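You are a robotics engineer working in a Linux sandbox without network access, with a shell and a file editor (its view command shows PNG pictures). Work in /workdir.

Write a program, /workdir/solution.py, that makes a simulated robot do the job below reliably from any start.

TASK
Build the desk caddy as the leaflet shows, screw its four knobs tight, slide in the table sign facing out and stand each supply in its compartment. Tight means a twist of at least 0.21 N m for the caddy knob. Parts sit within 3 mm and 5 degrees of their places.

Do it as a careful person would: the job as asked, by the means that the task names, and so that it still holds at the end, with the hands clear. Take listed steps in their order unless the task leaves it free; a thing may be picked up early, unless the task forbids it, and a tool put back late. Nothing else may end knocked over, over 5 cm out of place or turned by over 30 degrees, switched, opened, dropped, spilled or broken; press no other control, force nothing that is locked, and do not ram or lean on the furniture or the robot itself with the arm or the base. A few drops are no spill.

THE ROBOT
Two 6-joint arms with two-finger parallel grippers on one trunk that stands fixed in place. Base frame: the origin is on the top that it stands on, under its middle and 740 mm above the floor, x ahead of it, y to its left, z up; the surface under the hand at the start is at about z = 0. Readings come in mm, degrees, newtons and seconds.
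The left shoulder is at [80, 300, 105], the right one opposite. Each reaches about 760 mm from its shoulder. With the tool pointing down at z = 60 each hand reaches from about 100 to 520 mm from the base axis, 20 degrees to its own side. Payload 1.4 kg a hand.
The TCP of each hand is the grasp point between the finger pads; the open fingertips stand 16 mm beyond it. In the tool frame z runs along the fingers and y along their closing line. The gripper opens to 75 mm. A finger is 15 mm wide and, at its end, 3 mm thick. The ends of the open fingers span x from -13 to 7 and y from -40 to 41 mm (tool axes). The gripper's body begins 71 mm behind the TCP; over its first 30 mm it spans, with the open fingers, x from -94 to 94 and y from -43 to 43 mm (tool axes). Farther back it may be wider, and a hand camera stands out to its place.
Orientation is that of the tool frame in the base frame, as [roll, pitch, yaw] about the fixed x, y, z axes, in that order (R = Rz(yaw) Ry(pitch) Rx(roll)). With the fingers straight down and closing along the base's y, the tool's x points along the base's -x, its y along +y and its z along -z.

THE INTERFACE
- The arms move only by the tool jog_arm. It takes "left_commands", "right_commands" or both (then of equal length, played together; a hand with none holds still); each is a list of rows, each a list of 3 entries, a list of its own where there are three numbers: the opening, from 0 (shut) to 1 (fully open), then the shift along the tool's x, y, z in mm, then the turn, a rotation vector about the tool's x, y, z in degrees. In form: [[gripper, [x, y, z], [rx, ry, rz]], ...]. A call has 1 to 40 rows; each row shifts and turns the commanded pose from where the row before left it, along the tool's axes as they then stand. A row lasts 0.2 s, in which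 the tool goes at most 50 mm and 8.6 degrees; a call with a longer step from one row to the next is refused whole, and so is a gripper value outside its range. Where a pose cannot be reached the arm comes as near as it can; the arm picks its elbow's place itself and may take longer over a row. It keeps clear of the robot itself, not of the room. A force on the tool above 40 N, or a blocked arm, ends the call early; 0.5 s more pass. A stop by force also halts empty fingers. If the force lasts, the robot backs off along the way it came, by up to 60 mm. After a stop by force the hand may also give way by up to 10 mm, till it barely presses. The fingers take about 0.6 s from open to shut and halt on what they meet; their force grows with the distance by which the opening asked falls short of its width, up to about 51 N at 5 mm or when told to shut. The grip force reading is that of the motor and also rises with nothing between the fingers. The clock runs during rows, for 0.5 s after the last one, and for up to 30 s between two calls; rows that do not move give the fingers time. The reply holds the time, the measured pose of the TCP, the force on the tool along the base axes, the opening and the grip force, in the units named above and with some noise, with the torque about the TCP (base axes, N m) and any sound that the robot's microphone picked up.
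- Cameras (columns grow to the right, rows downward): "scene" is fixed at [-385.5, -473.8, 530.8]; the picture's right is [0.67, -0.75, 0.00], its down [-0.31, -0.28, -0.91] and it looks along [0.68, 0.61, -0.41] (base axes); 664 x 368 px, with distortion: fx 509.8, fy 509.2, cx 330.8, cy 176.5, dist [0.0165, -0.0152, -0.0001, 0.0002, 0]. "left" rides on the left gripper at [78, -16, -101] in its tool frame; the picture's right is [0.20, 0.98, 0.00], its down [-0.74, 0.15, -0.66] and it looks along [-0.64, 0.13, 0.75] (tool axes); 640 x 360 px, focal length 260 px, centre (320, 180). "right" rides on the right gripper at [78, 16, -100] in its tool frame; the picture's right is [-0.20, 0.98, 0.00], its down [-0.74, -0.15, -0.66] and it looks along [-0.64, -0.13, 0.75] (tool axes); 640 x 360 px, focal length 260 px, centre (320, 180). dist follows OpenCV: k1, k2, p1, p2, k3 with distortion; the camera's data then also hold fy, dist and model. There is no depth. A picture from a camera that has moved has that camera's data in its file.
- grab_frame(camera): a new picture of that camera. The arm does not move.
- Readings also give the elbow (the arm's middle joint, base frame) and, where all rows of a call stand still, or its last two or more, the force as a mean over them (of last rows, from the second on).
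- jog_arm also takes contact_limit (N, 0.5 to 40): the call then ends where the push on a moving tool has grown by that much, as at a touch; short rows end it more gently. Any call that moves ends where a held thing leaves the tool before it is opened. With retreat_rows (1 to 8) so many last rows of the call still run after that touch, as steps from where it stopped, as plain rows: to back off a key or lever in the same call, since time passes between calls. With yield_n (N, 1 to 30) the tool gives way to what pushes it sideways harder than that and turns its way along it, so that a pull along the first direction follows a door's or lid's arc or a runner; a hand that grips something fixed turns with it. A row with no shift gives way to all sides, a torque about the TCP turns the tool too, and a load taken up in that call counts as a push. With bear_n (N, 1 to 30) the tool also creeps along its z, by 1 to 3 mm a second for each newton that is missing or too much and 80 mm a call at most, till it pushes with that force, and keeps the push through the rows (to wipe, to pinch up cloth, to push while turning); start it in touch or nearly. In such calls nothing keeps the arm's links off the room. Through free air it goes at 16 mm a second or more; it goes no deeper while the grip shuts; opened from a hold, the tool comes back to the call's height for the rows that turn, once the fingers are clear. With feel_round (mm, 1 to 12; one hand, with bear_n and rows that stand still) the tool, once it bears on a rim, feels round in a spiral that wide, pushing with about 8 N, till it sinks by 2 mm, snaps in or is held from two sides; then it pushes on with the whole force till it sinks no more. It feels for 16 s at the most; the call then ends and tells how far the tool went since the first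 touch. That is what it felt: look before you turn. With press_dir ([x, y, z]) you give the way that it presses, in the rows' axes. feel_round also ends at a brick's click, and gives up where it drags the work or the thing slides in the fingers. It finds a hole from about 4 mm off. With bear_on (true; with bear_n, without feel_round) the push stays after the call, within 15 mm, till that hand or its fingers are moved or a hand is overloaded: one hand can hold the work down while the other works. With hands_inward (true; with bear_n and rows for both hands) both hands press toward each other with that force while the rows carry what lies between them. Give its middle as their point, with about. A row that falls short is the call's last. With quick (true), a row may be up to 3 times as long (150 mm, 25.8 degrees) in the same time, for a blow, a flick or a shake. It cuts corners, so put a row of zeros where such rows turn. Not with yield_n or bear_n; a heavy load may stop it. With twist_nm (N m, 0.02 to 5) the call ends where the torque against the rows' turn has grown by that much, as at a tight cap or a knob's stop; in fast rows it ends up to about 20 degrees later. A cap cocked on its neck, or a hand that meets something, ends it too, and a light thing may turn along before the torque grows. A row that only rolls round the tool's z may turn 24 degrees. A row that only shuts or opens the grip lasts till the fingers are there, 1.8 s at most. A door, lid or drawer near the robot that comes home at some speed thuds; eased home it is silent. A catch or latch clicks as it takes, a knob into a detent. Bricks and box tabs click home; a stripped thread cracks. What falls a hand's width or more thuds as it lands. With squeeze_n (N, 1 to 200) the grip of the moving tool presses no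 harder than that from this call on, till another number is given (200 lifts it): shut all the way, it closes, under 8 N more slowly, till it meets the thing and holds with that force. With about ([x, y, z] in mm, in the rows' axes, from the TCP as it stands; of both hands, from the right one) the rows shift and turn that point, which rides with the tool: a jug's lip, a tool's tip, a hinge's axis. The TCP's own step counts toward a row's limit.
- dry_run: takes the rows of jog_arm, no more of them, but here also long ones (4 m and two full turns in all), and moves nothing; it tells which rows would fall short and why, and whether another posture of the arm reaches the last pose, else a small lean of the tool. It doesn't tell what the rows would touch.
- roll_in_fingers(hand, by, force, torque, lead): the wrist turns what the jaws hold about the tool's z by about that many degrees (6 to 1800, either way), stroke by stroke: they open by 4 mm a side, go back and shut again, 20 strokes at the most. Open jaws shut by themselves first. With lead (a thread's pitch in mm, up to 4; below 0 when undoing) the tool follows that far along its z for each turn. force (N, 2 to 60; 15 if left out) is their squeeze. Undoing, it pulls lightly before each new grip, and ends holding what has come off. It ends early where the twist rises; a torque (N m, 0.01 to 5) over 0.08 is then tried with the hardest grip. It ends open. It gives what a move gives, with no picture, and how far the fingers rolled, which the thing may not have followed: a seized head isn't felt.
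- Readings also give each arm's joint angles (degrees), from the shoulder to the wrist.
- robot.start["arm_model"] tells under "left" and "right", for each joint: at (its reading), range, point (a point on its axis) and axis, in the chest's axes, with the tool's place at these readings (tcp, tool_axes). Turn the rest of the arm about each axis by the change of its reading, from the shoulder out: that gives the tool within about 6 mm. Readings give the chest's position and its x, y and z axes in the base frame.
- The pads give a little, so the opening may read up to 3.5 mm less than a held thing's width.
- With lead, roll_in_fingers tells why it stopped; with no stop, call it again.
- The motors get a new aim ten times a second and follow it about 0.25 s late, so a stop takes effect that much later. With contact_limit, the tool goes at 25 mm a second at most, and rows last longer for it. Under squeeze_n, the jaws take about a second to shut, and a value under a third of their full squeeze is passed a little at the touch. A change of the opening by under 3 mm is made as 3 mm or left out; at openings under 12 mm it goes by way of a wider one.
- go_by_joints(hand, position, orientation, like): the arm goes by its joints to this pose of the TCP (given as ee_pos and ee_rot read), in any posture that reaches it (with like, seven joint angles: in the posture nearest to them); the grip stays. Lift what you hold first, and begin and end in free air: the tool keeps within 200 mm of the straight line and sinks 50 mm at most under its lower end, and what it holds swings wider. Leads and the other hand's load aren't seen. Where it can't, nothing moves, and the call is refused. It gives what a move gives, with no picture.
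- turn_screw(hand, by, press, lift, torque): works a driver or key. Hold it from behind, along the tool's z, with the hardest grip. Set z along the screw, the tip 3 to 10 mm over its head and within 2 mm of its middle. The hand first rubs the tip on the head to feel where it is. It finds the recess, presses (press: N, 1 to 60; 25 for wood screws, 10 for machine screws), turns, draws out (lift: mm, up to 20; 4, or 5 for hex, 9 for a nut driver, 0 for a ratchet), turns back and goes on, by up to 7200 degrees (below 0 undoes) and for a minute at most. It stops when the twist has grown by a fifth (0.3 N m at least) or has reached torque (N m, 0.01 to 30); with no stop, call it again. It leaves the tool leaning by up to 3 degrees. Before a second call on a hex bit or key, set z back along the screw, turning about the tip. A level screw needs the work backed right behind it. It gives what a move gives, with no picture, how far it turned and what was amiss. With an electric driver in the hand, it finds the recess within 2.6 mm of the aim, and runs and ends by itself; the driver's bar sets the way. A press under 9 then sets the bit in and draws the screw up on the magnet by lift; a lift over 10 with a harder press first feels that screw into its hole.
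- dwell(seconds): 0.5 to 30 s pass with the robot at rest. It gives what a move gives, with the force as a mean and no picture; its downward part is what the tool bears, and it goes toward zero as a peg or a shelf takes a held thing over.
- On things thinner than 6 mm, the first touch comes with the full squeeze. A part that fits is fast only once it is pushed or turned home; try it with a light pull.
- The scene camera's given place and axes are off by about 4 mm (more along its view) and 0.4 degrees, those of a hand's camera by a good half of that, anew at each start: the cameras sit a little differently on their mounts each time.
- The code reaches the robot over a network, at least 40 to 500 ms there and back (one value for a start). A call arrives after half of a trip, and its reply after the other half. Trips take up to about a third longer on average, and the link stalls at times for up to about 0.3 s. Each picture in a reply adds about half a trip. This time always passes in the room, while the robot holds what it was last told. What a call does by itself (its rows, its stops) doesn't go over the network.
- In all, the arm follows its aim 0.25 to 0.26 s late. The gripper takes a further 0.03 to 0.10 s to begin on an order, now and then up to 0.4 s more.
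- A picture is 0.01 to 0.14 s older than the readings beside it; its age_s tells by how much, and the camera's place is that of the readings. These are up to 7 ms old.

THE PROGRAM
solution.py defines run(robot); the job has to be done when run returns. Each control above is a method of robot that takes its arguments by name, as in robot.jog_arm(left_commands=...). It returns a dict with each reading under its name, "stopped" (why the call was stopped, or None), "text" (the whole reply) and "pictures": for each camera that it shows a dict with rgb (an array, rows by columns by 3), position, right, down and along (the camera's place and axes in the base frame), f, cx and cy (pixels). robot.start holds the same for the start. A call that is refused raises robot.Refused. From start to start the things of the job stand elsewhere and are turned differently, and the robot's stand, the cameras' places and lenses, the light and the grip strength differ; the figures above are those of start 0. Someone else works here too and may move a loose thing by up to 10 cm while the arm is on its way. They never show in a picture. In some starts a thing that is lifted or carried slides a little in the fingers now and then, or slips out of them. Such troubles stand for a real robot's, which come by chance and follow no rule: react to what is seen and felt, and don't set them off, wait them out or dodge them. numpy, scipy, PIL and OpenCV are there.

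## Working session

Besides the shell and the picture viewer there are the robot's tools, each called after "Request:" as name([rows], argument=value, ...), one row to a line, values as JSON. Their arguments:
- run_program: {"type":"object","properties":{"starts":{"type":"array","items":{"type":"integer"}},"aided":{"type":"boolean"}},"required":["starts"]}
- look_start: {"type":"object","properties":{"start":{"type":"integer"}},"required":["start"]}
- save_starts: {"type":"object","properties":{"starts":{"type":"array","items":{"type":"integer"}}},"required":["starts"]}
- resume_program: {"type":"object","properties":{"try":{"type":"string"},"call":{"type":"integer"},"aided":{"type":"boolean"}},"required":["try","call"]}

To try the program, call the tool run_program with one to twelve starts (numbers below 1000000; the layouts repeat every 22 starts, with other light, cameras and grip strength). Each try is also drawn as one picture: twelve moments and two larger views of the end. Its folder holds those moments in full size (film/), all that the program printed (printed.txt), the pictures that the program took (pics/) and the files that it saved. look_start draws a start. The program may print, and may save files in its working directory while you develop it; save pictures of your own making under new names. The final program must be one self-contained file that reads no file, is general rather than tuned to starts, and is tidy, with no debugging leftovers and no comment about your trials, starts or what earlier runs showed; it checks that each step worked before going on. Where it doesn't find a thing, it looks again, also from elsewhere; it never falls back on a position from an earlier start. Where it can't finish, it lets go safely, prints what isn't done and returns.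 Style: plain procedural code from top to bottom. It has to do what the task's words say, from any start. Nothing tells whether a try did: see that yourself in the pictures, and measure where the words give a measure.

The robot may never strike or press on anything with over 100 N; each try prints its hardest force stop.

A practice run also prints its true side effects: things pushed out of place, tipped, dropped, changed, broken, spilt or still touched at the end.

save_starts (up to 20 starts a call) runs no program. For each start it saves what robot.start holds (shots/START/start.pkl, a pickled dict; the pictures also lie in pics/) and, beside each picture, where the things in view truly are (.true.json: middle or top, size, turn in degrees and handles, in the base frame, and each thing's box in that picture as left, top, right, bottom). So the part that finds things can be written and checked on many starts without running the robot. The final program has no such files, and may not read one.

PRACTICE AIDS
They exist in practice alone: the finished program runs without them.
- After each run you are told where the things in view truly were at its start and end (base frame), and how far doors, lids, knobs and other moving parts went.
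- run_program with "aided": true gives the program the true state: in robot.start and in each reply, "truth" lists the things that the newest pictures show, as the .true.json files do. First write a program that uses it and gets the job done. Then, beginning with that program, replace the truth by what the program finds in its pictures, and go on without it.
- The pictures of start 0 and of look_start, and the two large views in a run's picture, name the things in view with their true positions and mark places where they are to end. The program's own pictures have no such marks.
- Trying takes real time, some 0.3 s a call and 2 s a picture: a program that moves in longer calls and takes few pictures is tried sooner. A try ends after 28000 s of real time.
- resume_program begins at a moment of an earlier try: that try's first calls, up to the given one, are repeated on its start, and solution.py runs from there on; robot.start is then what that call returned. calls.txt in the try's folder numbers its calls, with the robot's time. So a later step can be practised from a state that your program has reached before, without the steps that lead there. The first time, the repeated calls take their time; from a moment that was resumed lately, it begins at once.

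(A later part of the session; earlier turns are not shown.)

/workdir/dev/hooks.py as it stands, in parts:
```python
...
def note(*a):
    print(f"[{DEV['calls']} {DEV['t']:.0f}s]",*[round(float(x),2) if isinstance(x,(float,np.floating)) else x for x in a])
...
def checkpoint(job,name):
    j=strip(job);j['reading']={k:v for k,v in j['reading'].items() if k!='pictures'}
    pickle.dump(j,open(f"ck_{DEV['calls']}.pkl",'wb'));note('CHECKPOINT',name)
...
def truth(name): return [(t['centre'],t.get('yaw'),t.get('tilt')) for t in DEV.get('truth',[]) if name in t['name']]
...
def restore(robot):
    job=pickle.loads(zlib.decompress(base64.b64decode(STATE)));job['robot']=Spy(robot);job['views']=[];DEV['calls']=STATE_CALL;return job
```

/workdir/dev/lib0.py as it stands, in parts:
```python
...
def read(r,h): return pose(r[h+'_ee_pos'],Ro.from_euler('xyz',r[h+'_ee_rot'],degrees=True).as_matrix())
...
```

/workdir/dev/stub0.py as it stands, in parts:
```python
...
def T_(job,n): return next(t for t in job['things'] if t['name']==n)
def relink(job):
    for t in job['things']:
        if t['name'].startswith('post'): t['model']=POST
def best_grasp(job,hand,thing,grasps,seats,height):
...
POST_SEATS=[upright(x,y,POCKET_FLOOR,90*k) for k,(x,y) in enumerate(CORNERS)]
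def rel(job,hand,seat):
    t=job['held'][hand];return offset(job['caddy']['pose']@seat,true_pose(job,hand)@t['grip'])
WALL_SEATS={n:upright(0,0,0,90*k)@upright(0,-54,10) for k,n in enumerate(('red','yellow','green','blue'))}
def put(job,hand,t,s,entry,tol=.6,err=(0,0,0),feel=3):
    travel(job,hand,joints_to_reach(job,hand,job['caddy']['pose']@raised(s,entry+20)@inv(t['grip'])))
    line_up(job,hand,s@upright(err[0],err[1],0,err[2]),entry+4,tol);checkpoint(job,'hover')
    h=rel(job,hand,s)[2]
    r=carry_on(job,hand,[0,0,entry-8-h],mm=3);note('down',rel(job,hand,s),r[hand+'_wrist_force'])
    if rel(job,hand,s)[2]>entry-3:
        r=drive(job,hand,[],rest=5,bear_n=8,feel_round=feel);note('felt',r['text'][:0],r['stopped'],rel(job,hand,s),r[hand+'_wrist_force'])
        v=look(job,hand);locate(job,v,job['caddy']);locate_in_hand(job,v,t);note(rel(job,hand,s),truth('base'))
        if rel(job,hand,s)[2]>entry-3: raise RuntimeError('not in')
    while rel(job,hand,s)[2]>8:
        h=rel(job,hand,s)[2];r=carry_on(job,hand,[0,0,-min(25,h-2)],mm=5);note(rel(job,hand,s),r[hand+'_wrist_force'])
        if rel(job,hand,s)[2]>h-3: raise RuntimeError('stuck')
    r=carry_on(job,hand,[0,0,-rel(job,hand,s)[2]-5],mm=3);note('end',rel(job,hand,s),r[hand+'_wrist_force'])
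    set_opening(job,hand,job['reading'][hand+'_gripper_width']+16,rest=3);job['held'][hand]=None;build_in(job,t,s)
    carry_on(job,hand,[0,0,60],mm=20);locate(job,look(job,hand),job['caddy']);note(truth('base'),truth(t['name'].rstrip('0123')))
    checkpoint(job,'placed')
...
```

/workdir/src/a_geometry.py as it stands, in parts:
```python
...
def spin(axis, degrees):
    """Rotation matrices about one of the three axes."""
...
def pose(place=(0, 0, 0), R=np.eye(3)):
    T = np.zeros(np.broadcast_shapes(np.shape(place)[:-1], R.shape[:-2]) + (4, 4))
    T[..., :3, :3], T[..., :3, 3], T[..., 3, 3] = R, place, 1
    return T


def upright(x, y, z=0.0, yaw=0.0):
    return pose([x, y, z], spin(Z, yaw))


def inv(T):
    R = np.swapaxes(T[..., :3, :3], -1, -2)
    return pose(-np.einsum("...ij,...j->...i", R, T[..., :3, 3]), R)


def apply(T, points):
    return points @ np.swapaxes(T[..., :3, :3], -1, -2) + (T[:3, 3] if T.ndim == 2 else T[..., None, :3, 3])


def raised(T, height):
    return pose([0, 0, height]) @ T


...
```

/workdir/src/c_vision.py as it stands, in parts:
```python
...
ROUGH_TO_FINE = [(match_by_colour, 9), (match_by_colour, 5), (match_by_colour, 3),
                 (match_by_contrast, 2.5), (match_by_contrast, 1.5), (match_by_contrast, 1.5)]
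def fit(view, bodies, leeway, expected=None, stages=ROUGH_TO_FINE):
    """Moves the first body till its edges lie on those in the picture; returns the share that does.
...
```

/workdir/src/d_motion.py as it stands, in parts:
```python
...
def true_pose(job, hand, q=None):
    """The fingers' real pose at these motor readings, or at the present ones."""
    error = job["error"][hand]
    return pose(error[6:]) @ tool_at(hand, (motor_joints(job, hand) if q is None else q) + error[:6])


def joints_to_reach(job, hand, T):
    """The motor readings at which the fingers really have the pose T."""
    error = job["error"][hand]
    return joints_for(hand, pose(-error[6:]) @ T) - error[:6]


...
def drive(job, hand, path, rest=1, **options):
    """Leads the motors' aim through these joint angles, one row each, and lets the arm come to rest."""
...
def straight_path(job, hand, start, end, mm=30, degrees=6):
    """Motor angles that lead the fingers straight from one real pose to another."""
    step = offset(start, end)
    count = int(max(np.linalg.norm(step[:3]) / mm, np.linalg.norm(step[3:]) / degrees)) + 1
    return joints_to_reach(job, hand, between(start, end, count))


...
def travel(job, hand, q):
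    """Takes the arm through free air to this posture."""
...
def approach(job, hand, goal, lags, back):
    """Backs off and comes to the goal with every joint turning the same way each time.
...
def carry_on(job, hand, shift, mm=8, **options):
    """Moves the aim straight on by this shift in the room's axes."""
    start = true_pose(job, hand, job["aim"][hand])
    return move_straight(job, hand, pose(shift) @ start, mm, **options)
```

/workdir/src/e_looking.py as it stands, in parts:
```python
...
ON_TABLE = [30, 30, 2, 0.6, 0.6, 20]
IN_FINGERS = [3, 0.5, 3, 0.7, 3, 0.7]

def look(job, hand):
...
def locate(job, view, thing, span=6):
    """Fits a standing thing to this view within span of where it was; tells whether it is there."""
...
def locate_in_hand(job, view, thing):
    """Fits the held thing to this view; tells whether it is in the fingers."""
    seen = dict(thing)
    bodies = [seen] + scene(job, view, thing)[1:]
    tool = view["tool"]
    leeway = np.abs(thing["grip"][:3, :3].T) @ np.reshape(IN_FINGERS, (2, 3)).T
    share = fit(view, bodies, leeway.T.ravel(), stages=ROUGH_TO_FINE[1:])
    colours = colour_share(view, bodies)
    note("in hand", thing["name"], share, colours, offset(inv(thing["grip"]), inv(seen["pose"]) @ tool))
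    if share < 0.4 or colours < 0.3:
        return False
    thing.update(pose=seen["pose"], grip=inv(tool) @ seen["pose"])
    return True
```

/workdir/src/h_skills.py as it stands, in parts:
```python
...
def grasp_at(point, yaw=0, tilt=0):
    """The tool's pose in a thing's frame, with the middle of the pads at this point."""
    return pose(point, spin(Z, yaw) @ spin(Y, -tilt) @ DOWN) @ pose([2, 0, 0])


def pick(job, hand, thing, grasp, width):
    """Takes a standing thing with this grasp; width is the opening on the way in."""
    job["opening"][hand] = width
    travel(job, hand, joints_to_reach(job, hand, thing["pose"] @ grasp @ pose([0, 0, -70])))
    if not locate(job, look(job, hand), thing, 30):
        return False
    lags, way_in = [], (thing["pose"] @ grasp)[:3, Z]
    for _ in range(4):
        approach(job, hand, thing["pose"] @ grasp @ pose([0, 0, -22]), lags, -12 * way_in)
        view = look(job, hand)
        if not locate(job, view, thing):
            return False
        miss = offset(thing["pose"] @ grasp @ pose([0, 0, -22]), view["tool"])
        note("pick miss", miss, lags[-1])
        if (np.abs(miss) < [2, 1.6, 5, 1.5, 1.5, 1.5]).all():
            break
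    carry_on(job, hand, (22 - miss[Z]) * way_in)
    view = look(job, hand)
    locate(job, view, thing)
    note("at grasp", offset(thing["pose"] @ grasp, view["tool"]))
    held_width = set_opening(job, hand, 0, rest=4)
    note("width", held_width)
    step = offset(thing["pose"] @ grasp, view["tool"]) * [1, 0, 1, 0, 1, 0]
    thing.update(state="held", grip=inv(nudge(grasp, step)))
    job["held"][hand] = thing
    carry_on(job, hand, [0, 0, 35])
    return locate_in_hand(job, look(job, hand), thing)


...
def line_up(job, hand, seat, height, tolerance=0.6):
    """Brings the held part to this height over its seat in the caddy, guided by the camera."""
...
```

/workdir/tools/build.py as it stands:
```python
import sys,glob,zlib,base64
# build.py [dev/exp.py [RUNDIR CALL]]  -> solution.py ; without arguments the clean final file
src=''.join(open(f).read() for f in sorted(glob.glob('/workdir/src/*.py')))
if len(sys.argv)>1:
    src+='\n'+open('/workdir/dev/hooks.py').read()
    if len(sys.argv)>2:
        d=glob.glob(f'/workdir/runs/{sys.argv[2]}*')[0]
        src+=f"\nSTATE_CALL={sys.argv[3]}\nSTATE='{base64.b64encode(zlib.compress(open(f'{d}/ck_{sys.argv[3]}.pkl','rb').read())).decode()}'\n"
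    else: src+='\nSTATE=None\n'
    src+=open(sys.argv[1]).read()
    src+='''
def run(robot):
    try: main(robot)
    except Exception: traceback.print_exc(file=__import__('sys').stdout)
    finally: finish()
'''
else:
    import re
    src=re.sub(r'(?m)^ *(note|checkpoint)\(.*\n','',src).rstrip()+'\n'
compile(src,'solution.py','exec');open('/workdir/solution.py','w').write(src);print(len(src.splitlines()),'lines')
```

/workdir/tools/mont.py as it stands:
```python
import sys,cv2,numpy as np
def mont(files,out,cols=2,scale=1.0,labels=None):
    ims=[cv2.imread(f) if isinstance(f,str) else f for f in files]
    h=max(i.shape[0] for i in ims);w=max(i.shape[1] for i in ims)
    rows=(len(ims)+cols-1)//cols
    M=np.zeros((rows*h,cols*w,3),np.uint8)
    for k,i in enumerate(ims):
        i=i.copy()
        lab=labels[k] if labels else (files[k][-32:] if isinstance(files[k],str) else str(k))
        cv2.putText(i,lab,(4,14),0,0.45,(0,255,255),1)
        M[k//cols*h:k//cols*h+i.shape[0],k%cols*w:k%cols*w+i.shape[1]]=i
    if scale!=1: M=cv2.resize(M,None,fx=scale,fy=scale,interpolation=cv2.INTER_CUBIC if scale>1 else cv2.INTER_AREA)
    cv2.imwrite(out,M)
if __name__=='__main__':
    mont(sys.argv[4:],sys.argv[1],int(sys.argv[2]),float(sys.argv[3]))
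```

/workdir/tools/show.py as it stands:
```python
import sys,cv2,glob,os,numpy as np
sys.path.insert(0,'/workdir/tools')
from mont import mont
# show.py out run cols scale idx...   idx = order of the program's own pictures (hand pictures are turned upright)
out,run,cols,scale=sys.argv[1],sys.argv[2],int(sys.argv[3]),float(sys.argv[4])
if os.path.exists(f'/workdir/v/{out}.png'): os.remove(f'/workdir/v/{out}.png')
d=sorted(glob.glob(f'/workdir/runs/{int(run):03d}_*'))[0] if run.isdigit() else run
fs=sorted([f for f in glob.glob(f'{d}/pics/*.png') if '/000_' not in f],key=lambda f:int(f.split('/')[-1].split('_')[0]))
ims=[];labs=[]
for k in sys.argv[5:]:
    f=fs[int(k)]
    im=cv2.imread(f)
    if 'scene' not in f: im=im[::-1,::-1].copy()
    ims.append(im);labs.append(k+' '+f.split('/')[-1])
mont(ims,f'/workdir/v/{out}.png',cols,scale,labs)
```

Request:
resume_program(try="runs/013_start0", call=118, aided=true)

```text
start 0: the program ran to its end; ended at 312 s after 65 calls; force stops 1, the hardest at 42 N; side effects: caddy wall green is still touched; picture: runs/014_start0/film.png
truly, at the start (base frame, mm): caddy base middle [263.0, 215.0, 40.0], turned 87.0 degrees; corner post middle [325.0, 504.0, 33.0], turned 103.0 degrees; yellow caddy wall middle [294.0, 405.0, 36.0], turned -90.0 degrees; green caddy wall middle [338.0, 405.0, 36.0], turned -90.0 degrees; blue caddy wall middle [250.0, 405.0, 36.0], turned -90.0 degrees; lower divider middle [255.0, 45.0, 35.0], turned -90.0 degrees; upper divider middle [295.0, 45.0, 35.0], turned -90.0 degrees; table sign middle [190.0, 45.0, 30.0], turned -90.0 degrees; crayon tube middle [364.0, 60.0, 51.0], turned 76.0 degrees; glue stick middle [125.0, -156.0, 55.0], turned -11.0 degrees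; glue bottle middle [73.0, 125.0, 65.0], turned -99.0 degrees; pencil tube middle [219.0, -61.0, 56.0], turned 62.0 degrees; caddy knob middle [404.0, 351.0, 7.0], turned 82.0 degrees; caddy knob middle [400.0, 182.0, 7.0], turned 50.0 degrees; caddy knob middle [140.0, -47.0, 7.0], turned 47.0 degrees; caddy knob middle [373.0, -66.0, 7.0], turned 137.0 degrees
truly, at the end (base frame, mm): caddy base middle [293.0, 215.0, 40.0], turned 14.0 degrees; corner post middle [227.0, 255.0, 40.0], turned -77.0 degrees; corner post middle [253.0, 149.0, 40.0], turned 14.0 degrees; corner post middle [358.0, 176.0, 40.0], turned 103.0 degrees; corner post middle [332.0, 281.0, 43.0], turned -163.0 degrees; red caddy wall middle [203.0, 405.0, 36.0], turned -90.0 degrees; yellow caddy wall middle [294.0, 405.0, 36.0], turned -90.0 degrees; green caddy wall middle [276.0, 265.0, 90.0], turned -166.0 degrees; blue caddy wall middle [250.0, 405.0, 36.0], turned -90.0 degrees; lower divider middle [255.0, 45.0, 35.0], turned -90.0 degrees; upper divider middle [295.0, 45.0, 35.0], turned -90.0 degrees; table sign middle [190.0, 45.0, 30.0], turned -90.0 degrees; crayon tube middle [364.0, 60.0, 51.0], turned 76.0 degrees; glue stick middle [125.0, -156.0, 55.0], turned -11.0 degrees; glue bottle middle [73.0, 125.0, 65.0], turned -99.0 degrees; pencil tube middle [219.0, -61.0, 56.0], turned 62.0 degrees
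[ 0.18  0.46 -0.28 -0.05 -0.    0.05]
[170 278s] in hand green 0.94 0.67 [ 0.09 -0.01 -0.14 -0.02  0.1  -0.06]
[170 278s] line up miss [ 1.82  1.67  3.18  0.18 -0.04  0.08] [-0.39 -0.35  0.74 -0.79  0.67 -0.65]
[172 281s] locate caddy 0.88 0.94 [ 0.14 -0.29  0.08  0.01 -0.09 -0.05]
[172 281s] in hand green 0.84 0.67 [-0.34 -0.02  0.1  -0.36 -0.65  0.22]
[172 281s] line up miss [ 1.24  0.78 -0.21  0.37 -0.49  0.22] [-0.6  -0.22  0.28 -0.23  0.4  -0.73]
[174 284s] locate caddy 0.87 0.95 [ 0.01  0.09 -0.05  0.01  0.07  0.01]
[174 284s] in hand green 0.96 0.67 [-0.02  0.07  0.3   0.15  0.18 -0.06]
[174 284s] line up miss [-0.37  1.39  1.5   0.1   0.16 -0.1 ] [-0.42 -0.56  0.82 -0.55  0.79 -0.54]
[176 286s] locate caddy 0.86 0.96 [ 0.13  0.13  0.16  0.03 -0.    0.01]
[176 286s] in hand green 0.85 0.66 [ 0.07 -0.01 -0.17 -0.02  0.04 -0.05]
[176 286s] line up miss [-0.47  0.26 -0.65  0.05  0.09 -0.06] [-0.48 -0.42  0.58 -0.4   0.6  -0.66]
[176 286s] CHECKPOINT hover
[177 288s] down [ 0.18 -0.21 62.43  0.32  0.69 -0.1 ] [1.4, -1.2, 8.7]
[178 304s] STOPPED jog_arm stopped in row 5 (left hand): it sank and bears again, or is held from two sides; the commanded pose is now the measured one
[178 304s] felt  stopped in row 5 (left hand): it sank and bears again, or is held from two sides; the commanded pose is now the measured one [-8.93  0.93 48.79  0.3  -1.64 -0.72] [-1.6, 0.0, -0.2]
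[179 304s] locate caddy 0.53 0.9 [ 8.57 -0.63 -0.15  0.45  0.04 -1.64]
[179 304s] in hand green 0.64 0.51 [-2.69  0.29  2.88  0.83  9.5   1.31]
[179 304s] [-5.55 -0.73 51.15  0.01  7.89  2.36] [([295.0, 214.0, 40.0], 12.0, 0)]
[180 306s] [-6.37 -0.16 47.5   0.47  9.3   2.24] [-0.5, 0.1, 17.6]
[181 309s] [-7.18 -0.96 41.03  0.91 10.62  2.42] [-1.4, -1.0, 34.4]
[182 311s] [-11.65   0.25  16.66   0.84  11.3    1.74] [-4.7, 1.4, 34.6]
[183 312s] STOPPED jog_arm stopped in row 3 (left hand): the force on the tool passed its limit at 42 N (the readings are from after the stop); the commanded pose is now the mea
[183 312s] [-9.16 -1.37 19.62  0.75 11.2   1.64] [-2.0, 0.6, 3.0]
Traceback (most recent call last):
  File "solution.py", line 1035, in run
    try: main(robot)
         ~~~~^^^^^^^
  File "solution.py", line 1032, in main
    put(job,hand,t,s,62.6,0.5)
    ~~~^^^^^^^^^^^^^^^^^^^^^^^
  File "solution.py", line 1000, in put
    if rel(job,hand,s)[2]>h-3: raise RuntimeError('stuck')
                               ^^^^^^^^^^^^^^^^^^^^^^^^^^^
RuntimeError: stuck
[183 312s] real time 262.08
```

```bash
cd /workdir && grep -vE "grooves|locate post" runs/014_start0/printed.txt | cut -c1-150 | head -56; ls runs/014_start0/pics | grep png | tr '\n' ' '; python3 tools/show.py a 14 2 1.3 -7 -3 -2 -1
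```

```text
[118 0s] turn [26.64 11.64 40.82]
[121 186s] locate caddy 0.9 0.98 [ 0.54  0.08 -0.21  0.09 -0.1   0.07]
[123 189s] locate caddy 0.86 1.0 [-0.03  0.12  0.08 -0.03  0.04 -0.01]
[125 192s] w 23.2
[126 197s] [4.2, -0.8, 3.4]
[129 200s] locate caddy 0.88 0.96 [ 1.97 -1.44  1.09  0.01  0.2   3.57]
[129 200s] [([267.0, 216.0, 40.0], 21.0, 0)]
[129 200s] grasp [16.51  6.51 41.39] 180.0
[133 210s] pick miss [ 3.23 -2.46 -4.75  0.93  1.3  -0.07] [-0.5   0.3   0.54 -0.49  0.86 -0.62]
[135 213s] pick miss [ 0.13  0.75 -0.99 -0.21 -0.57 -0.44] [-0.3   0.51  0.31 -0.38  1.11 -0.54]
[137 215s] at grasp [-2.47  0.93 -0.91 -0.04 -0.77 -0.5 ]
[138 217s] width 23.2
[140 219s] in hand post3 0.91 0.96 [-1.1  -0.14  1.17 -0.81  0.85  1.05]
[143 228s] locate caddy 0.89 0.92 [ 1.05  0.93 -0.97  0.06  0.08  0.22]
[143 228s] in hand post3 0.9 0.97 [-1.    0.25  1.6   0.36  0.8   0.29]
[143 228s] line up miss [ 4.07  3.47  4.34  1.43 -0.41  0.26] [-0.23 -0.16  0.63 -0.78  0.73 -0.46]
[145 231s] locate caddy 0.89 0.95 [-0.18  0.36 -0.21  0.1  -0.   -0.09]
[145 231s] in hand post3 0.92 0.97 [ 0.74 -0.21 -1.17 -0.38 -0.61 -0.65]
[145 231s] line up miss [-1.52  0.45  1.2  -0.23  0.46 -0.74] [-0.02  0.27  0.67 -0.69  0.83 -0.14]
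[147 234s] locate caddy 0.89 0.94 [0.15 0.05 0.08 0.02 0.01 0.07]
[147 234s] in hand post3 0.9 0.97 [ 0.46 -0.15 -0.6  -0.21 -0.39 -0.32]
[147 234s] line up miss [ 0.46 -0.66 -1.63 -0.38 -0.28 -0.44] [ 0.12  0.01  0.43 -0.74  0.88 -0.05]
[147 234s] CHECKPOINT hover
[148 236s] down [ 2.4  -0.57 72.96 -0.2   0.29 -0.42] [2.9, -0.8, 7.4]
[149 248s] STOPPED jog_arm stopped in row 5 (left hand): it sank and bears again, or is held from two sides; the commanded pose is now the measured on
[149 248s] felt  stopped in row 5 (left hand): it sank and bears again, or is held from two sides; the commanded pose is now the measured one [-12.56 
[150 248s] locate caddy 0.55 0.9 [  3.65 -10.23   0.38  -0.43  -0.59  -4.99]
[150 248s] in hand post3 0.87 0.96 [-1.74  0.53  2.71  0.95  1.49  0.81]
[150 248s] [-4.61  1.72  4.24  0.36  1.15  6.25] [([275.0, 209.0, 40.0], 14.0, 0)]
[151 250s] end [-4.6   2.15  3.84  0.36  1.15  6.25] [2.9, 0.3, 8.7]
[154 253s] locate caddy 0.78 0.96 [ 1.65 -0.46 -0.02  0.15  0.48 -1.91]
[154 253s] [([275.0, 209.0, 40.0], 14.0, 0)] [([210.0, 248.0, 40.0], -76.0, 0), ([236.0, 143.0, 40.0], 14.0, 0), ([341.0, 169.0, 40.0], 103.0, 0), ([3
[154 253s] CHECKPOINT placed
[154 253s] grasp [19.46 10.76  8.7 ] 180.0
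[156 259s] locate green 0.9 0.86 [-3.52  2.08  0.19 -0.56  0.33 -0.12]
[158 262s] locate green 0.86 0.85 [-1.12  0.78 -1.48  0.6   0.1  -0.17]
[158 262s] pick miss [ 2.84 -1.84 -5.7  -0.02  0.69 -0.33] [-0.17  0.3   0.45 -0.45  0.76 -0.39]
[160 264s] locate green 0.87 0.86 [ 0.38 -0.36 -0.03 -0.1  -0.11  0.07]
[160 264s] pick miss [ 0.81  0.17  0.96 -0.18 -0.32  0.2 ] [-0.47  0.22  0.3  -0.45  0.43 -0.57]
[162 266s] locate green 0.86 0.85 [-0.31  0.26  0.11  0.09  0.11 -0.04]
[162 266s] at grasp [-0.56 -0.55 -0.86 -0.01 -0.43  0.17]
[163 268s] width 8.0
[165 270s] in hand green 0.94 0.87 [-0.25 -2.26  1.04 -0.33  0.3  -0.64]
[168 276s] locate caddy 0.87 0.97 [ 0.31  0.54 -0.28 -0.07 -0.27  0.04]
[168 276s] in hand green 0.94 0.67 [-0.25  0.   -0.56  0.26  0.52  0.16]
[168 276s] line up miss [-0.05  3.33 -1.1   0.03 -0.24  0.11] [-0.21 -0.52  0.19 -0.01  0.48 -0.24]
[170 278s] locate caddy 0.88 0.97 [ 0.18  0.46 -0.28 -0.05 -0.    0.05]
[170 278s] in hand green 0.94 0.67 [ 0.09 -0.01 -0.14 -0.02  0.1  -0.06]
[170 278s] line up miss [ 1.82  1.67  3.18  0.18 -0.04  0.08] [-0.39 -0.35  0.74 -0.79  0.67 -0.65]
[172 281s] locate caddy 0.88 0.94 [ 0.14 -0.29  0.08  0.01 -0.09 -0.05]
[172 281s] in hand green 0.84 0.67 [-0.34 -0.02  0.1  -0.36 -0.65  0.22]
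[172 281s] line up miss [ 1.24  0.78 -0.21  0.37 -0.49  0.22] [-0.6  -0.22  0.28 -0.23  0.4  -0.73]
[174 284s] locate caddy 0.87 0.95 [ 0.01  0.09 -0.05  0.01  0.07  0.01]
[174 284s] in hand green 0.96 0.67 [-0.02  0.07  0.3   0.15  0.18 -0.06]
[174 284s] line up miss [-0.37  1.39  1.5   0.1   0.16 -0.1 ] [-0.42 -0.56  0.82 -0.55  0.79 -0.54]
[176 286s] locate caddy 0.86 0.96 [ 0.13  0.13  0.16  0.03 -0.    0.01]
144_left.png 148_left.png 150_left.png 157_left.png 160_left.png 162_left.png 164_left.png 166_left.png 170_left.png 173_left.png 176_left.png 178_left.png 182_left.png 186_left.png 188_left.png 191_left.png 193_left.png 195_left.png 198_left.png 202_left.png 204_left.png 206_left.png 208_left.png 210_left.png 214_left.png 
```

View /workdir/v/a.png

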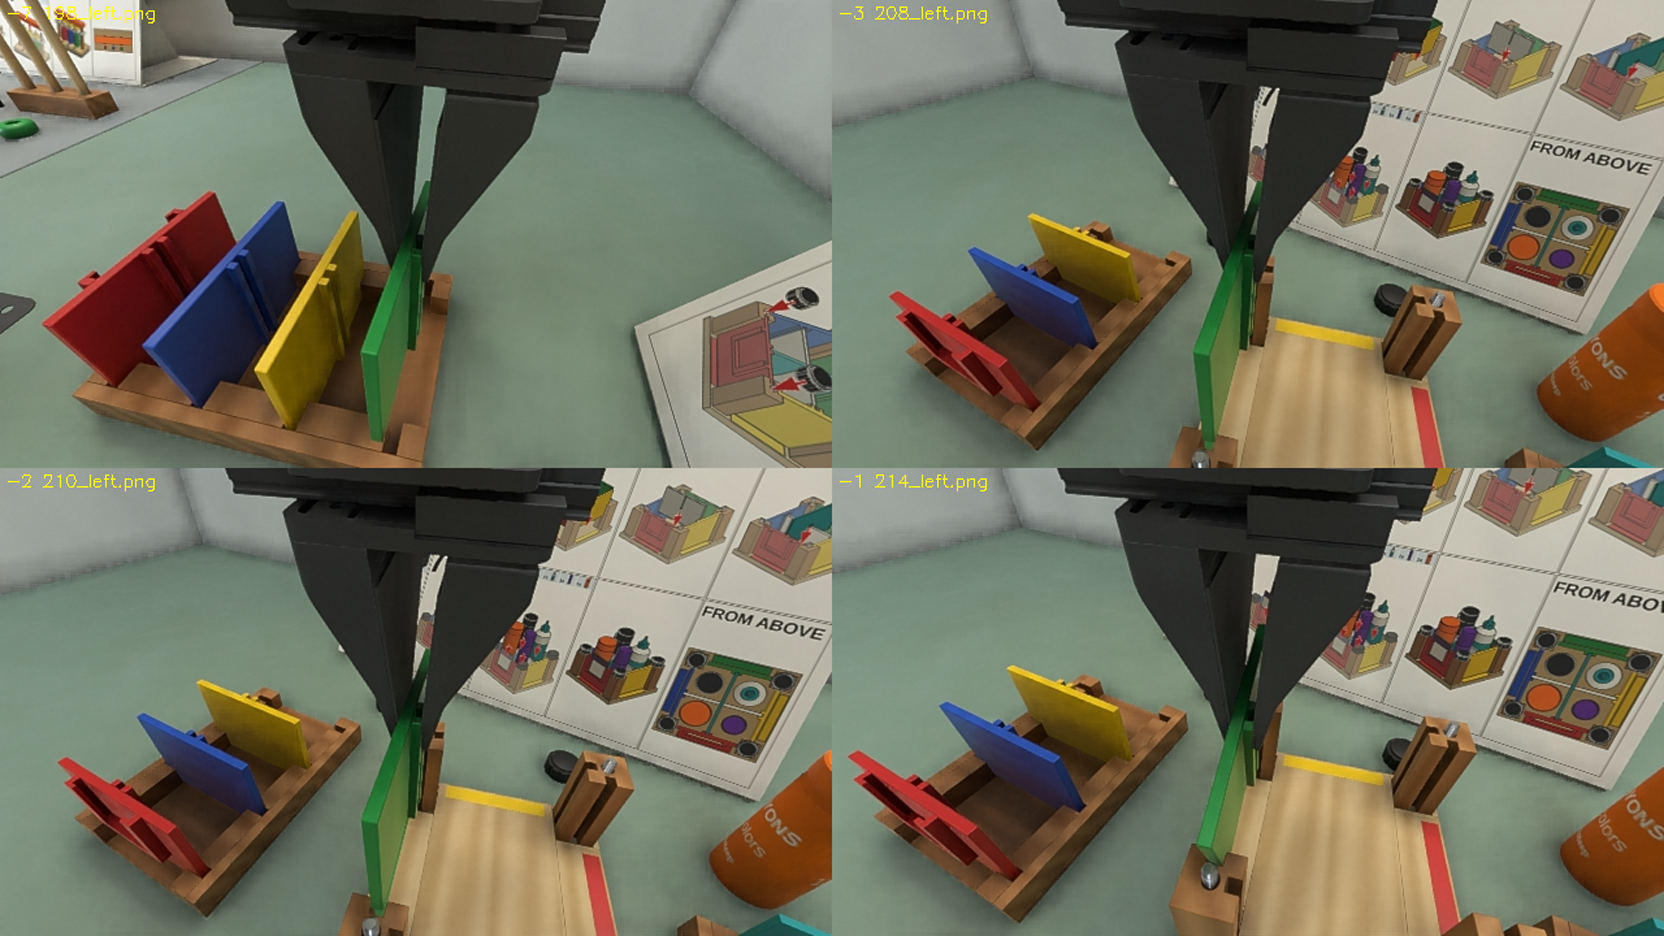

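```bash
cd /workdir
python3 - <<'E'
s=open('/workdir/src/e_looking.py').read()
s=s.replace("IN_FINGERS = [3, 0.5, 3, 0.7, 3, 0.7]","IN_FINGERS = [1, 1, 0.2, 0.5, 0.2, 0.5]")
s=s.replace("share = fit(view, bodies, leeway.T.ravel(), stages=ROUGH_TO_FINE[1:])","share = fit(view, bodies, leeway.T.ravel(), tool @ thing[\"first grip\"], ROUGH_TO_FINE[1:])")
open('/workdir/src/e_looking.py','w').write(s)
s=open('/workdir/src/h_skills.py').read()
s=s.replace('''    job["held"][hand] = thing
''','''    thing["first grip"], job["held"][hand] = thing["grip"], thing
''')
open('/workdir/src/h_skills.py','w').write(s)
s=open('/workdir/dev/stub0.py').read()
s=s.replace("""        r=drive(job,hand,[],rest=5,bear_n=8,feel_round=feel);note('felt',r['text'][:0],r['stopped'],rel(job,hand,s),r[hand+'_wrist_force'])
        v=look(job,hand);locate(job,v,job['caddy']);locate_in_hand(job,v,t);note(rel(job,hand,s),truth('base'))
        if rel(job,hand,s)[2]>entry-3: raise RuntimeError('not in')""","        raise RuntimeError('not in')")
open('/workdir/dev/stub0.py','w').write(s)
E
cat dev/stub0.py > dev/x2.py; cat >> dev/x2.py <<'E'
def main(robot):
    job=restore(robot);relink(job);hand='left'
    t=T_(job,'post3');s=[s for s in POST_SEATS if not any(np.allclose(s,u.get('seat',0)) for u in job['things'])][0];t['first grip']=t['grip']
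    put(job,hand,t,s,73.5,1.0)
    n='green';t=T_(job,n);g,s=best_grasp(job,hand,t,[grasp_at([0,0,46],y,k) for y in (0,180) for k in (0,)],[WALL_SEATS[n]],64)
    if not pick(job,hand,t,g,28): return
    travel(job,hand,joints_to_reach(job,hand,job['caddy']['pose']@raised(s,85)@inv(t['grip'])))
    line_up(job,hand,s,70,1);checkpoint(job,'hover')
E
python3 tools/build.py dev/x2.py 014 147
```

```text
1032 lines
```

Request:
resume_program(try="runs/014_start0", call=147, aided=true)

```text
start 0: the program ran to its end; ended at 285 s after 35 calls; force stops 0; side effects: caddy wall green is still touched; picture: runs/015_start0/film.png
truly, at the start (base frame, mm): caddy base middle [263.0, 215.0, 40.0], turned 87.0 degrees; corner post middle [325.0, 504.0, 33.0], turned 103.0 degrees; yellow caddy wall middle [294.0, 405.0, 36.0], turned -90.0 degrees; green caddy wall middle [338.0, 405.0, 36.0], turned -90.0 degrees; blue caddy wall middle [250.0, 405.0, 36.0], turned -90.0 degrees; lower divider middle [255.0, 45.0, 35.0], turned -90.0 degrees; upper divider middle [295.0, 45.0, 35.0], turned -90.0 degrees; table sign middle [190.0, 45.0, 30.0], turned -90.0 degrees; crayon tube middle [364.0, 60.0, 51.0], turned 76.0 degrees; glue stick middle [125.0, -156.0, 55.0], turned -11.0 degrees; glue bottle middle [73.0, 125.0, 65.0], turned -99.0 degrees; pencil tube middle [219.0, -61.0, 56.0], turned 62.0 degrees; caddy knob middle [404.0, 351.0, 7.0], turned 82.0 degrees; caddy knob middle [400.0, 182.0, 7.0], turned 50.0 degrees; caddy knob middle [140.0, -47.0, 7.0], turned 47.0 degrees; caddy knob middle [373.0, -66.0, 7.0], turned 137.0 degrees
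truly, at the end (base frame, mm): caddy base middle [267.0, 216.0, 40.0], turned 21.0 degrees; corner post middle [197.0, 247.0, 40.0], turned -69.0 degrees; corner post middle [236.0, 146.0, 40.0], turned 21.0 degrees; corner post middle [337.0, 185.0, 40.0], turned 110.0 degrees; corner post middle [298.0, 286.0, 40.0], turned -159.0 degrees; red caddy wall middle [203.0, 405.0, 36.0], turned -90.0 degrees; yellow caddy wall middle [294.0, 405.0, 36.0], turned -90.0 degrees; green caddy wall middle [247.0, 265.0, 113.0], turned -159.0 degrees; blue caddy wall middle [250.0, 405.0, 36.0], turned -90.0 degrees; lower divider middle [255.0, 45.0, 35.0], turned -90.0 degrees; upper divider middle [295.0, 45.0, 35.0], turned -90.0 degrees; table sign middle [190.0, 45.0, 30.0], turned -90.0 degrees; crayon tube middle [364.0, 60.0, 51.0], turned 76.0 degrees; glue stick middle [125.0, -156.0, 55.0], turned -11.0 degrees; glue bottle middle [73.0, 125.0, 65.0], turned -99.0 degrees; pencil tube middle [219.0, -61.0, 56.0], turned 62.0 degrees
0.98 [-0.02  0.04  0.03  0.08 -0.01 -0.01]
[154 242s] line up miss [ 0.01 -0.72 -1.4  -0.07 -0.14  0.08] [ 0.15 -0.12  0.61 -0.73  0.63 -0.  ]
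[154 242s] CHECKPOINT hover
[155 244s] down [-0.63  0.5  63.83  0.12 -0.03  0.01] [3.2, 0.0, 1.4]
[156 246s] [-1.1   0.09 40.34  0.12  0.06  0.04] [2.4, -0.7, 1.8]
[157 248s] [-1.38  0.52 17.38  0.3   0.53  0.03] [-0.1, -0.3, 1.0]
[158 250s] [-1.95  0.85  2.23  0.3   0.44 -0.01] [-0.1, 0.8, 2.9]
[159 251s] end [-1.75  1.09 -0.38  0.4   0.44 -0.01] [1.4, 0.0, 7.2]
[162 254s] locate caddy 0.85 0.95 [ 0.14 -0.58  0.15 -0.11  0.12 -0.16]
[162 254s] [([267.0, 216.0, 40.0], 21.0, 0)] [([197.0, 247.0, 40.0], -69.0, 0), ([236.0, 146.0, 40.0], 21.0, 0), ([337.0, 185.0, 40.0], 110.0, 0), ([298.0, 286.0, 40.0], -159.0, 0)]
[162 254s] CHECKPOINT placed
[162 254s] grasp [13.71  7.58  6.13] 180.0
[164 260s] locate green 0.86 0.82 [-2.74  1.54 -0.08 -0.51  0.27 -0.26]
[166 263s] locate green 0.8 0.8 [-1.15  1.61 -0.87  0.7   0.46  0.07]
[166 263s] pick miss [ 2.11 -0.89 -6.16  0.18  0.89 -0.09] [ 0.04  0.58  0.42 -0.42  0.8  -0.12]
[168 265s] locate green 0.78 0.82 [-0.43 -0.72 -0.78 -0.06 -0.36 -0.06]
[168 265s] pick miss [ 1.99 -0.87 -0.13 -0.08 -0.56  0.14] [-0.3   0.58  0.32 -0.34  0.55 -0.27]
[170 267s] locate green 0.78 0.79 [ 0.63  0.87  0.43  0.15 -0.15  0.01]
[170 267s] at grasp [ 1.1  -0.49 -0.42 -0.13 -0.71  0.14]
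[171 269s] width 8.2
[173 271s] in hand green 0.85 0.89 [ 0.14 -2.37 -0.   -0.64  0.18 -0.38]
[176 277s] locate caddy 0.85 0.97 [ 0.69  0.31 -0.63 -0.18 -0.43  0.36]
[176 277s] in hand green 0.94 0.64 [-0.25  0.09  0.    0.33  0.16  0.23]
[176 277s] line up miss [ 0.6   2.52  2.19  0.08 -0.75  0.04] [ 0.14 -0.25  0.46 -0.38  0.73 -0.02]
[178 280s] locate caddy 0.83 0.96 [ 0.1   0.09 -0.17 -0.01 -0.09 -0.07]
[178 280s] in hand green 0.86 0.59 [-0.78  0.04  0.06 -0.56 -0.58  0.43]
[178 280s] line up miss [ 2.15  0.79 -0.43  0.49 -0.52  0.25] [-0.14 -0.    0.13 -0.2   0.61 -0.05]
[180 282s] locate caddy 0.81 0.96 [-0.09  0.06  0.3   0.04  0.05  0.05]
[180 282s] in hand green 0.9 0.64 [ 0.67 -0.06 -0.06  0.55  0.47 -0.35]
[180 282s] line up miss [-0.49 -2.53  0.58 -0.74  0.48 -0.44] [ 0.2   0.04  0.35 -0.64  0.48  0.21]
[182 285s] locate caddy 0.83 0.95 [ 0.06 -0.04  0.2   0.03  0.08  0.04]
[182 285s] in hand green 0.89 0.65 [-0.05  0.01  0.01  0.02 -0.08  0.  ]
[182 285s] line up miss [ 0.48 -0.98  0.81 -0.01  0.09  0.11] [ 0.21  0.15  0.38 -0.61  0.55  0.03]
[182 285s] CHECKPOINT hover
[182 285s] real time 99.8
```

```bash
cd /workdir && cat >> dev/stub0.py <<'E'
def wig(job,hand,seat,steps,mm=2.5,rest=1):
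    """steps: (dx,dy,dz,dyaw) in the seat's axes, about the seat's origin"""
    F=job['caddy']['pose']@seat;T=true_pose(job,hand,job['aim'][hand]);path=[]
    for dx,dy,dz,a in steps:
        N=F@upright(dx,dy,dz,a)@inv(F)@T;path.append(straight_path(job,hand,T,N,mm,1));T=N
    return drive(job,hand,np.vstack(path),rest=rest)
E
cat dev/stub0.py > dev/x2.py; cat >> dev/x2.py <<'E'
def main(robot):
    job=restore(robot);relink(job);hand='left';t=job['held'][hand];s=WALL_SEATS['green'];c=job['caddy'];rng=np.random.default_rng(1)
    far=-np.sign(t['grip'][0,0]);entry=62.6
    def show(tag,r):
        P=apply(inv(c['pose']@s)@true_pose(job,hand)@t['grip'],np.array([[47.5*far,0,0],[-47.5*far,0,0]]))
        note(tag,'x',P[0,0]*far-47.5,'y far/near',P[:,1],'z',P[:,2]-entry,r[hand+'_wrist_force'])
    for trial in range(8):
        tilt=3 if trial%2==0 else 0;y=(1.3,-1.3,-1.3,1.3,1,-1,0,0)[trial]
        G=s@pose([-far*(1.5 if tilt else 0),y,entry+47.5*np.sin(np.radians(tilt))],spin(Y,far*tilt));lags=[]
        for k in range(2):
            approach(job,hand,c['pose']@raised(G,3)@inv(t['grip']),lags,[0,0,10])
        v=look(job,hand);locate(job,v,c);locate_in_hand(job,v,t);show(f'TRIAL tilt {tilt}',job['reading'])
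        show('down',wig(job,hand,s,[(0,0,-7.5,0)]))
        show('zig',wig(job,hand,s,[(0,4,0,0)]));show('zag',wig(job,hand,s,[(0,-8,0,0)]));show('mid',wig(job,hand,s,[(0,5.5,0,0)]))
        if tilt:
            show('x',wig(job,hand,s,[(far*4,0,-5,0)]))
            show('zig',wig(job,hand,s,[(0,2.5,0,0)]));show('zag',wig(job,hand,s,[(0,-8,0,0)]));show('mid',wig(job,hand,s,[(0,5.5,0,0)]))
        v=look(job,hand);locate(job,v,c);locate_in_hand(job,v,t);show('seen',job['reading']);note(truth('base'))
        carry_on(job,hand,[0,0,25])
E
python3 tools/build.py dev/x2.py 015 182
```

```text
1049 lines
```

Request:
resume_program(try="runs/015_start0", call=182, aided=true)

```text
start 0: the program ran to its end; ended at 410 s after 88 calls; force stops 0; side effects: caddy wall green is still touched; picture: runs/016_start0/film.png
truly, at the start (base frame, mm): caddy base middle [263.0, 215.0, 40.0], turned 87.0 degrees; corner post middle [325.0, 504.0, 33.0], turned 103.0 degrees; yellow caddy wall middle [294.0, 405.0, 36.0], turned -90.0 degrees; green caddy wall middle [338.0, 405.0, 36.0], turned -90.0 degrees; blue caddy wall middle [250.0, 405.0, 36.0], turned -90.0 degrees; lower divider middle [255.0, 45.0, 35.0], turned -90.0 degrees; upper divider middle [295.0, 45.0, 35.0], turned -90.0 degrees; table sign middle [190.0, 45.0, 30.0], turned -90.0 degrees; crayon tube middle [364.0, 60.0, 51.0], turned 76.0 degrees; glue stick middle [125.0, -156.0, 55.0], turned -11.0 degrees; glue bottle middle [73.0, 125.0, 65.0], turned -99.0 degrees; pencil tube middle [219.0, -61.0, 56.0], turned 62.0 degrees; caddy knob middle [404.0, 351.0, 7.0], turned 82.0 degrees; caddy knob middle [400.0, 182.0, 7.0], turned 50.0 degrees; caddy knob middle [140.0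, -47.0, 7.0], turned 47.0 degrees; caddy knob middle [373.0, -66.0, 7.0], turned 137.0 degrees
truly, at the end (base frame, mm): caddy base middle [267.0, 219.0, 40.0], turned 20.0 degrees; corner post middle [197.0, 251.0, 40.0], turned -68.0 degrees; corner post middle [235.0, 149.0, 40.0], turned 20.0 degrees; corner post middle [336.0, 186.0, 40.0], turned 109.0 degrees; corner post middle [299.0, 288.0, 40.0], turned -161.0 degrees; red caddy wall middle [203.0, 405.0, 36.0], turned -90.0 degrees; yellow caddy wall middle [294.0, 405.0, 36.0], turned -90.0 degrees; green caddy wall middle [250.0, 268.0, 124.0], turned -160.0 degrees; blue caddy wall middle [250.0, 405.0, 36.0], turned -90.0 degrees; lower divider middle [255.0, 45.0, 35.0], turned -90.0 degrees; upper divider middle [295.0, 45.0, 35.0], turned -90.0 degrees; table sign middle [190.0, 45.0, 30.0], turned -90.0 degrees; crayon tube middle [364.0, 60.0, 51.0], turned 76.0 degrees; glue stick middle [125.0, -156.0, 55.0], turned -11.0 degrees; glue bottle middle [73.0, 125.0, 65.0], turned -99.0 degrees; pencil tube middle [219.0, -61.0, 56.0], turned 62.0 degrees
 0.9]
[244 373s] zig x -0.78 y far/near [2.28 1.14] z [-5.6  -5.84] [1.1, 1.2, 1.3]
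[245 375s] zag x 0.33 y far/near [-2.04 -2.34] z [-6.42 -6.64] [2.1, -2.1, 1.3]
[246 376s] mid x -0.24 y far/near [-0.44 -1.24] z [-6.52 -6.74] [0.3, 0.2, 1.0]
[247 376s] locate caddy 0.8 0.96 [-0.68  0.65  0.14 -0.11  0.05 -0.68]
[247 376s] in hand green 0.77 0.59 [-0.19  0.03  0.   -0.14 -0.13  0.07]
[247 376s] seen x -0.56 y far/near [-0.16  0.29] z [-6.63 -6.72] [0.3, 0.2, 1.0]
[247 376s] [([267.0, 218.0, 40.0], 20.0, 0)]
[251 383s] locate caddy 0.81 0.94 [-0.16  0.56  0.27  0.35  0.23  0.19]
[251 383s] in hand green 0.86 0.64 [ 0.61 -0.06 -0.07  0.46  0.31 -0.29]
[251 383s] TRIAL tilt 3 x -1.29 y far/near [-0.9  -1.85] z [3.6  7.81] [-0.4, 0.2, -0.2]
[252 384s] down x -0.88 y far/near [-1.58 -2.2 ] z [-3.4   0.64] [-2.2, -0.3, -0.5]
[253 386s] zig x -2.24 y far/near [ 1.26 -0.02] z [-3.9  0.3] [-2.2, 2.4, 1.0]
[254 387s] zag x -1.27 y far/near [-2.21 -3.16] z [-4.01  0.37] [2.1, -3.2, 1.7]
[255 389s] mid x -1.02 y far/near [-0.32 -1.59] z [-4.3 -0.1] [0.8, 0.8, 1.8]
[256 390s] x x 0.26 y far/near [ 0.06 -1.22] z [-5.69 -1.49] [-2.9, 0.3, 3.8]
[257 392s] zig x 0.1 y far/near [ 0.25 -1.03] z [-5.89 -1.52] [-2.0, 1.4, 4.4]
[258 393s] zag x 0.7 y far/near [-1.62 -2.4 ] z [-5.91 -1.54] [2.9, -2.2, 5.4]
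[259 395s] mid x 0.27 y far/near [-0.15 -1.26] z [-6.21 -1.67] [-1.8, 0.5, 3.4]
[260 395s] locate caddy 0.86 0.97 [ 0.13 -0.81 -0.35 -0.16 -0.09 -0.11]
[260 395s] in hand green 0.8 0.64 [-0.14  0.02  0.06  0.04 -0.15  0.02]
[260 395s] seen x -0.12 y far/near [-0.88 -1.77] z [-5.84 -0.9 ] [-1.8, 0.5, 3.4]
[260 395s] [([267.0, 218.0, 40.0], 20.0, 0)]
[264 401s] locate caddy 0.81 0.97 [ 0.47  0.97  0.02 -0.18 -0.18  0.3 ]
[264 401s] in hand green 0.87 0.64 [ 0.16 -0.06 -0.04  0.13  0.03  0.04]
[264 401s] TRIAL tilt 0 x -0.19 y far/near [1.63 1.73] z [4.12 4.25] [2.8, -1.8, 1.2]
[265 403s] down x 0.72 y far/near [0.3  0.41] z [-3.98 -3.84] [2.5, -1.4, 1.2]
[266 404s] zig x 0.04 y far/near [1.55 1.32] z [-3.98 -3.84] [0.5, 1.5, -0.1]
[267 406s] zag x 0.89 y far/near [-1.02 -1.08] z [-4.   -3.51] [2.4, -2.2, 0.6]
[268 408s] mid x 0.43 y far/near [ 0.2 -0.2] z [-4.2  -3.72] [2.5, 1.1, 1.5]
[269 408s] locate caddy 0.83 0.98 [-0.36 -0.63 -0.01  0.07  0.09 -0.45]
[269 408s] in hand green 0.81 0.61 [-0.58  0.09  0.05 -0.59 -0.2   0.2 ]
[269 408s] seen x -0.5 y far/near [-0.49  0.18] z [-4.34 -3.66] [2.5, 1.1, 1.5]
[269 408s] [([267.0, 219.0, 40.0], 20.0, 0)]
[270 409s] real time 211.48
```

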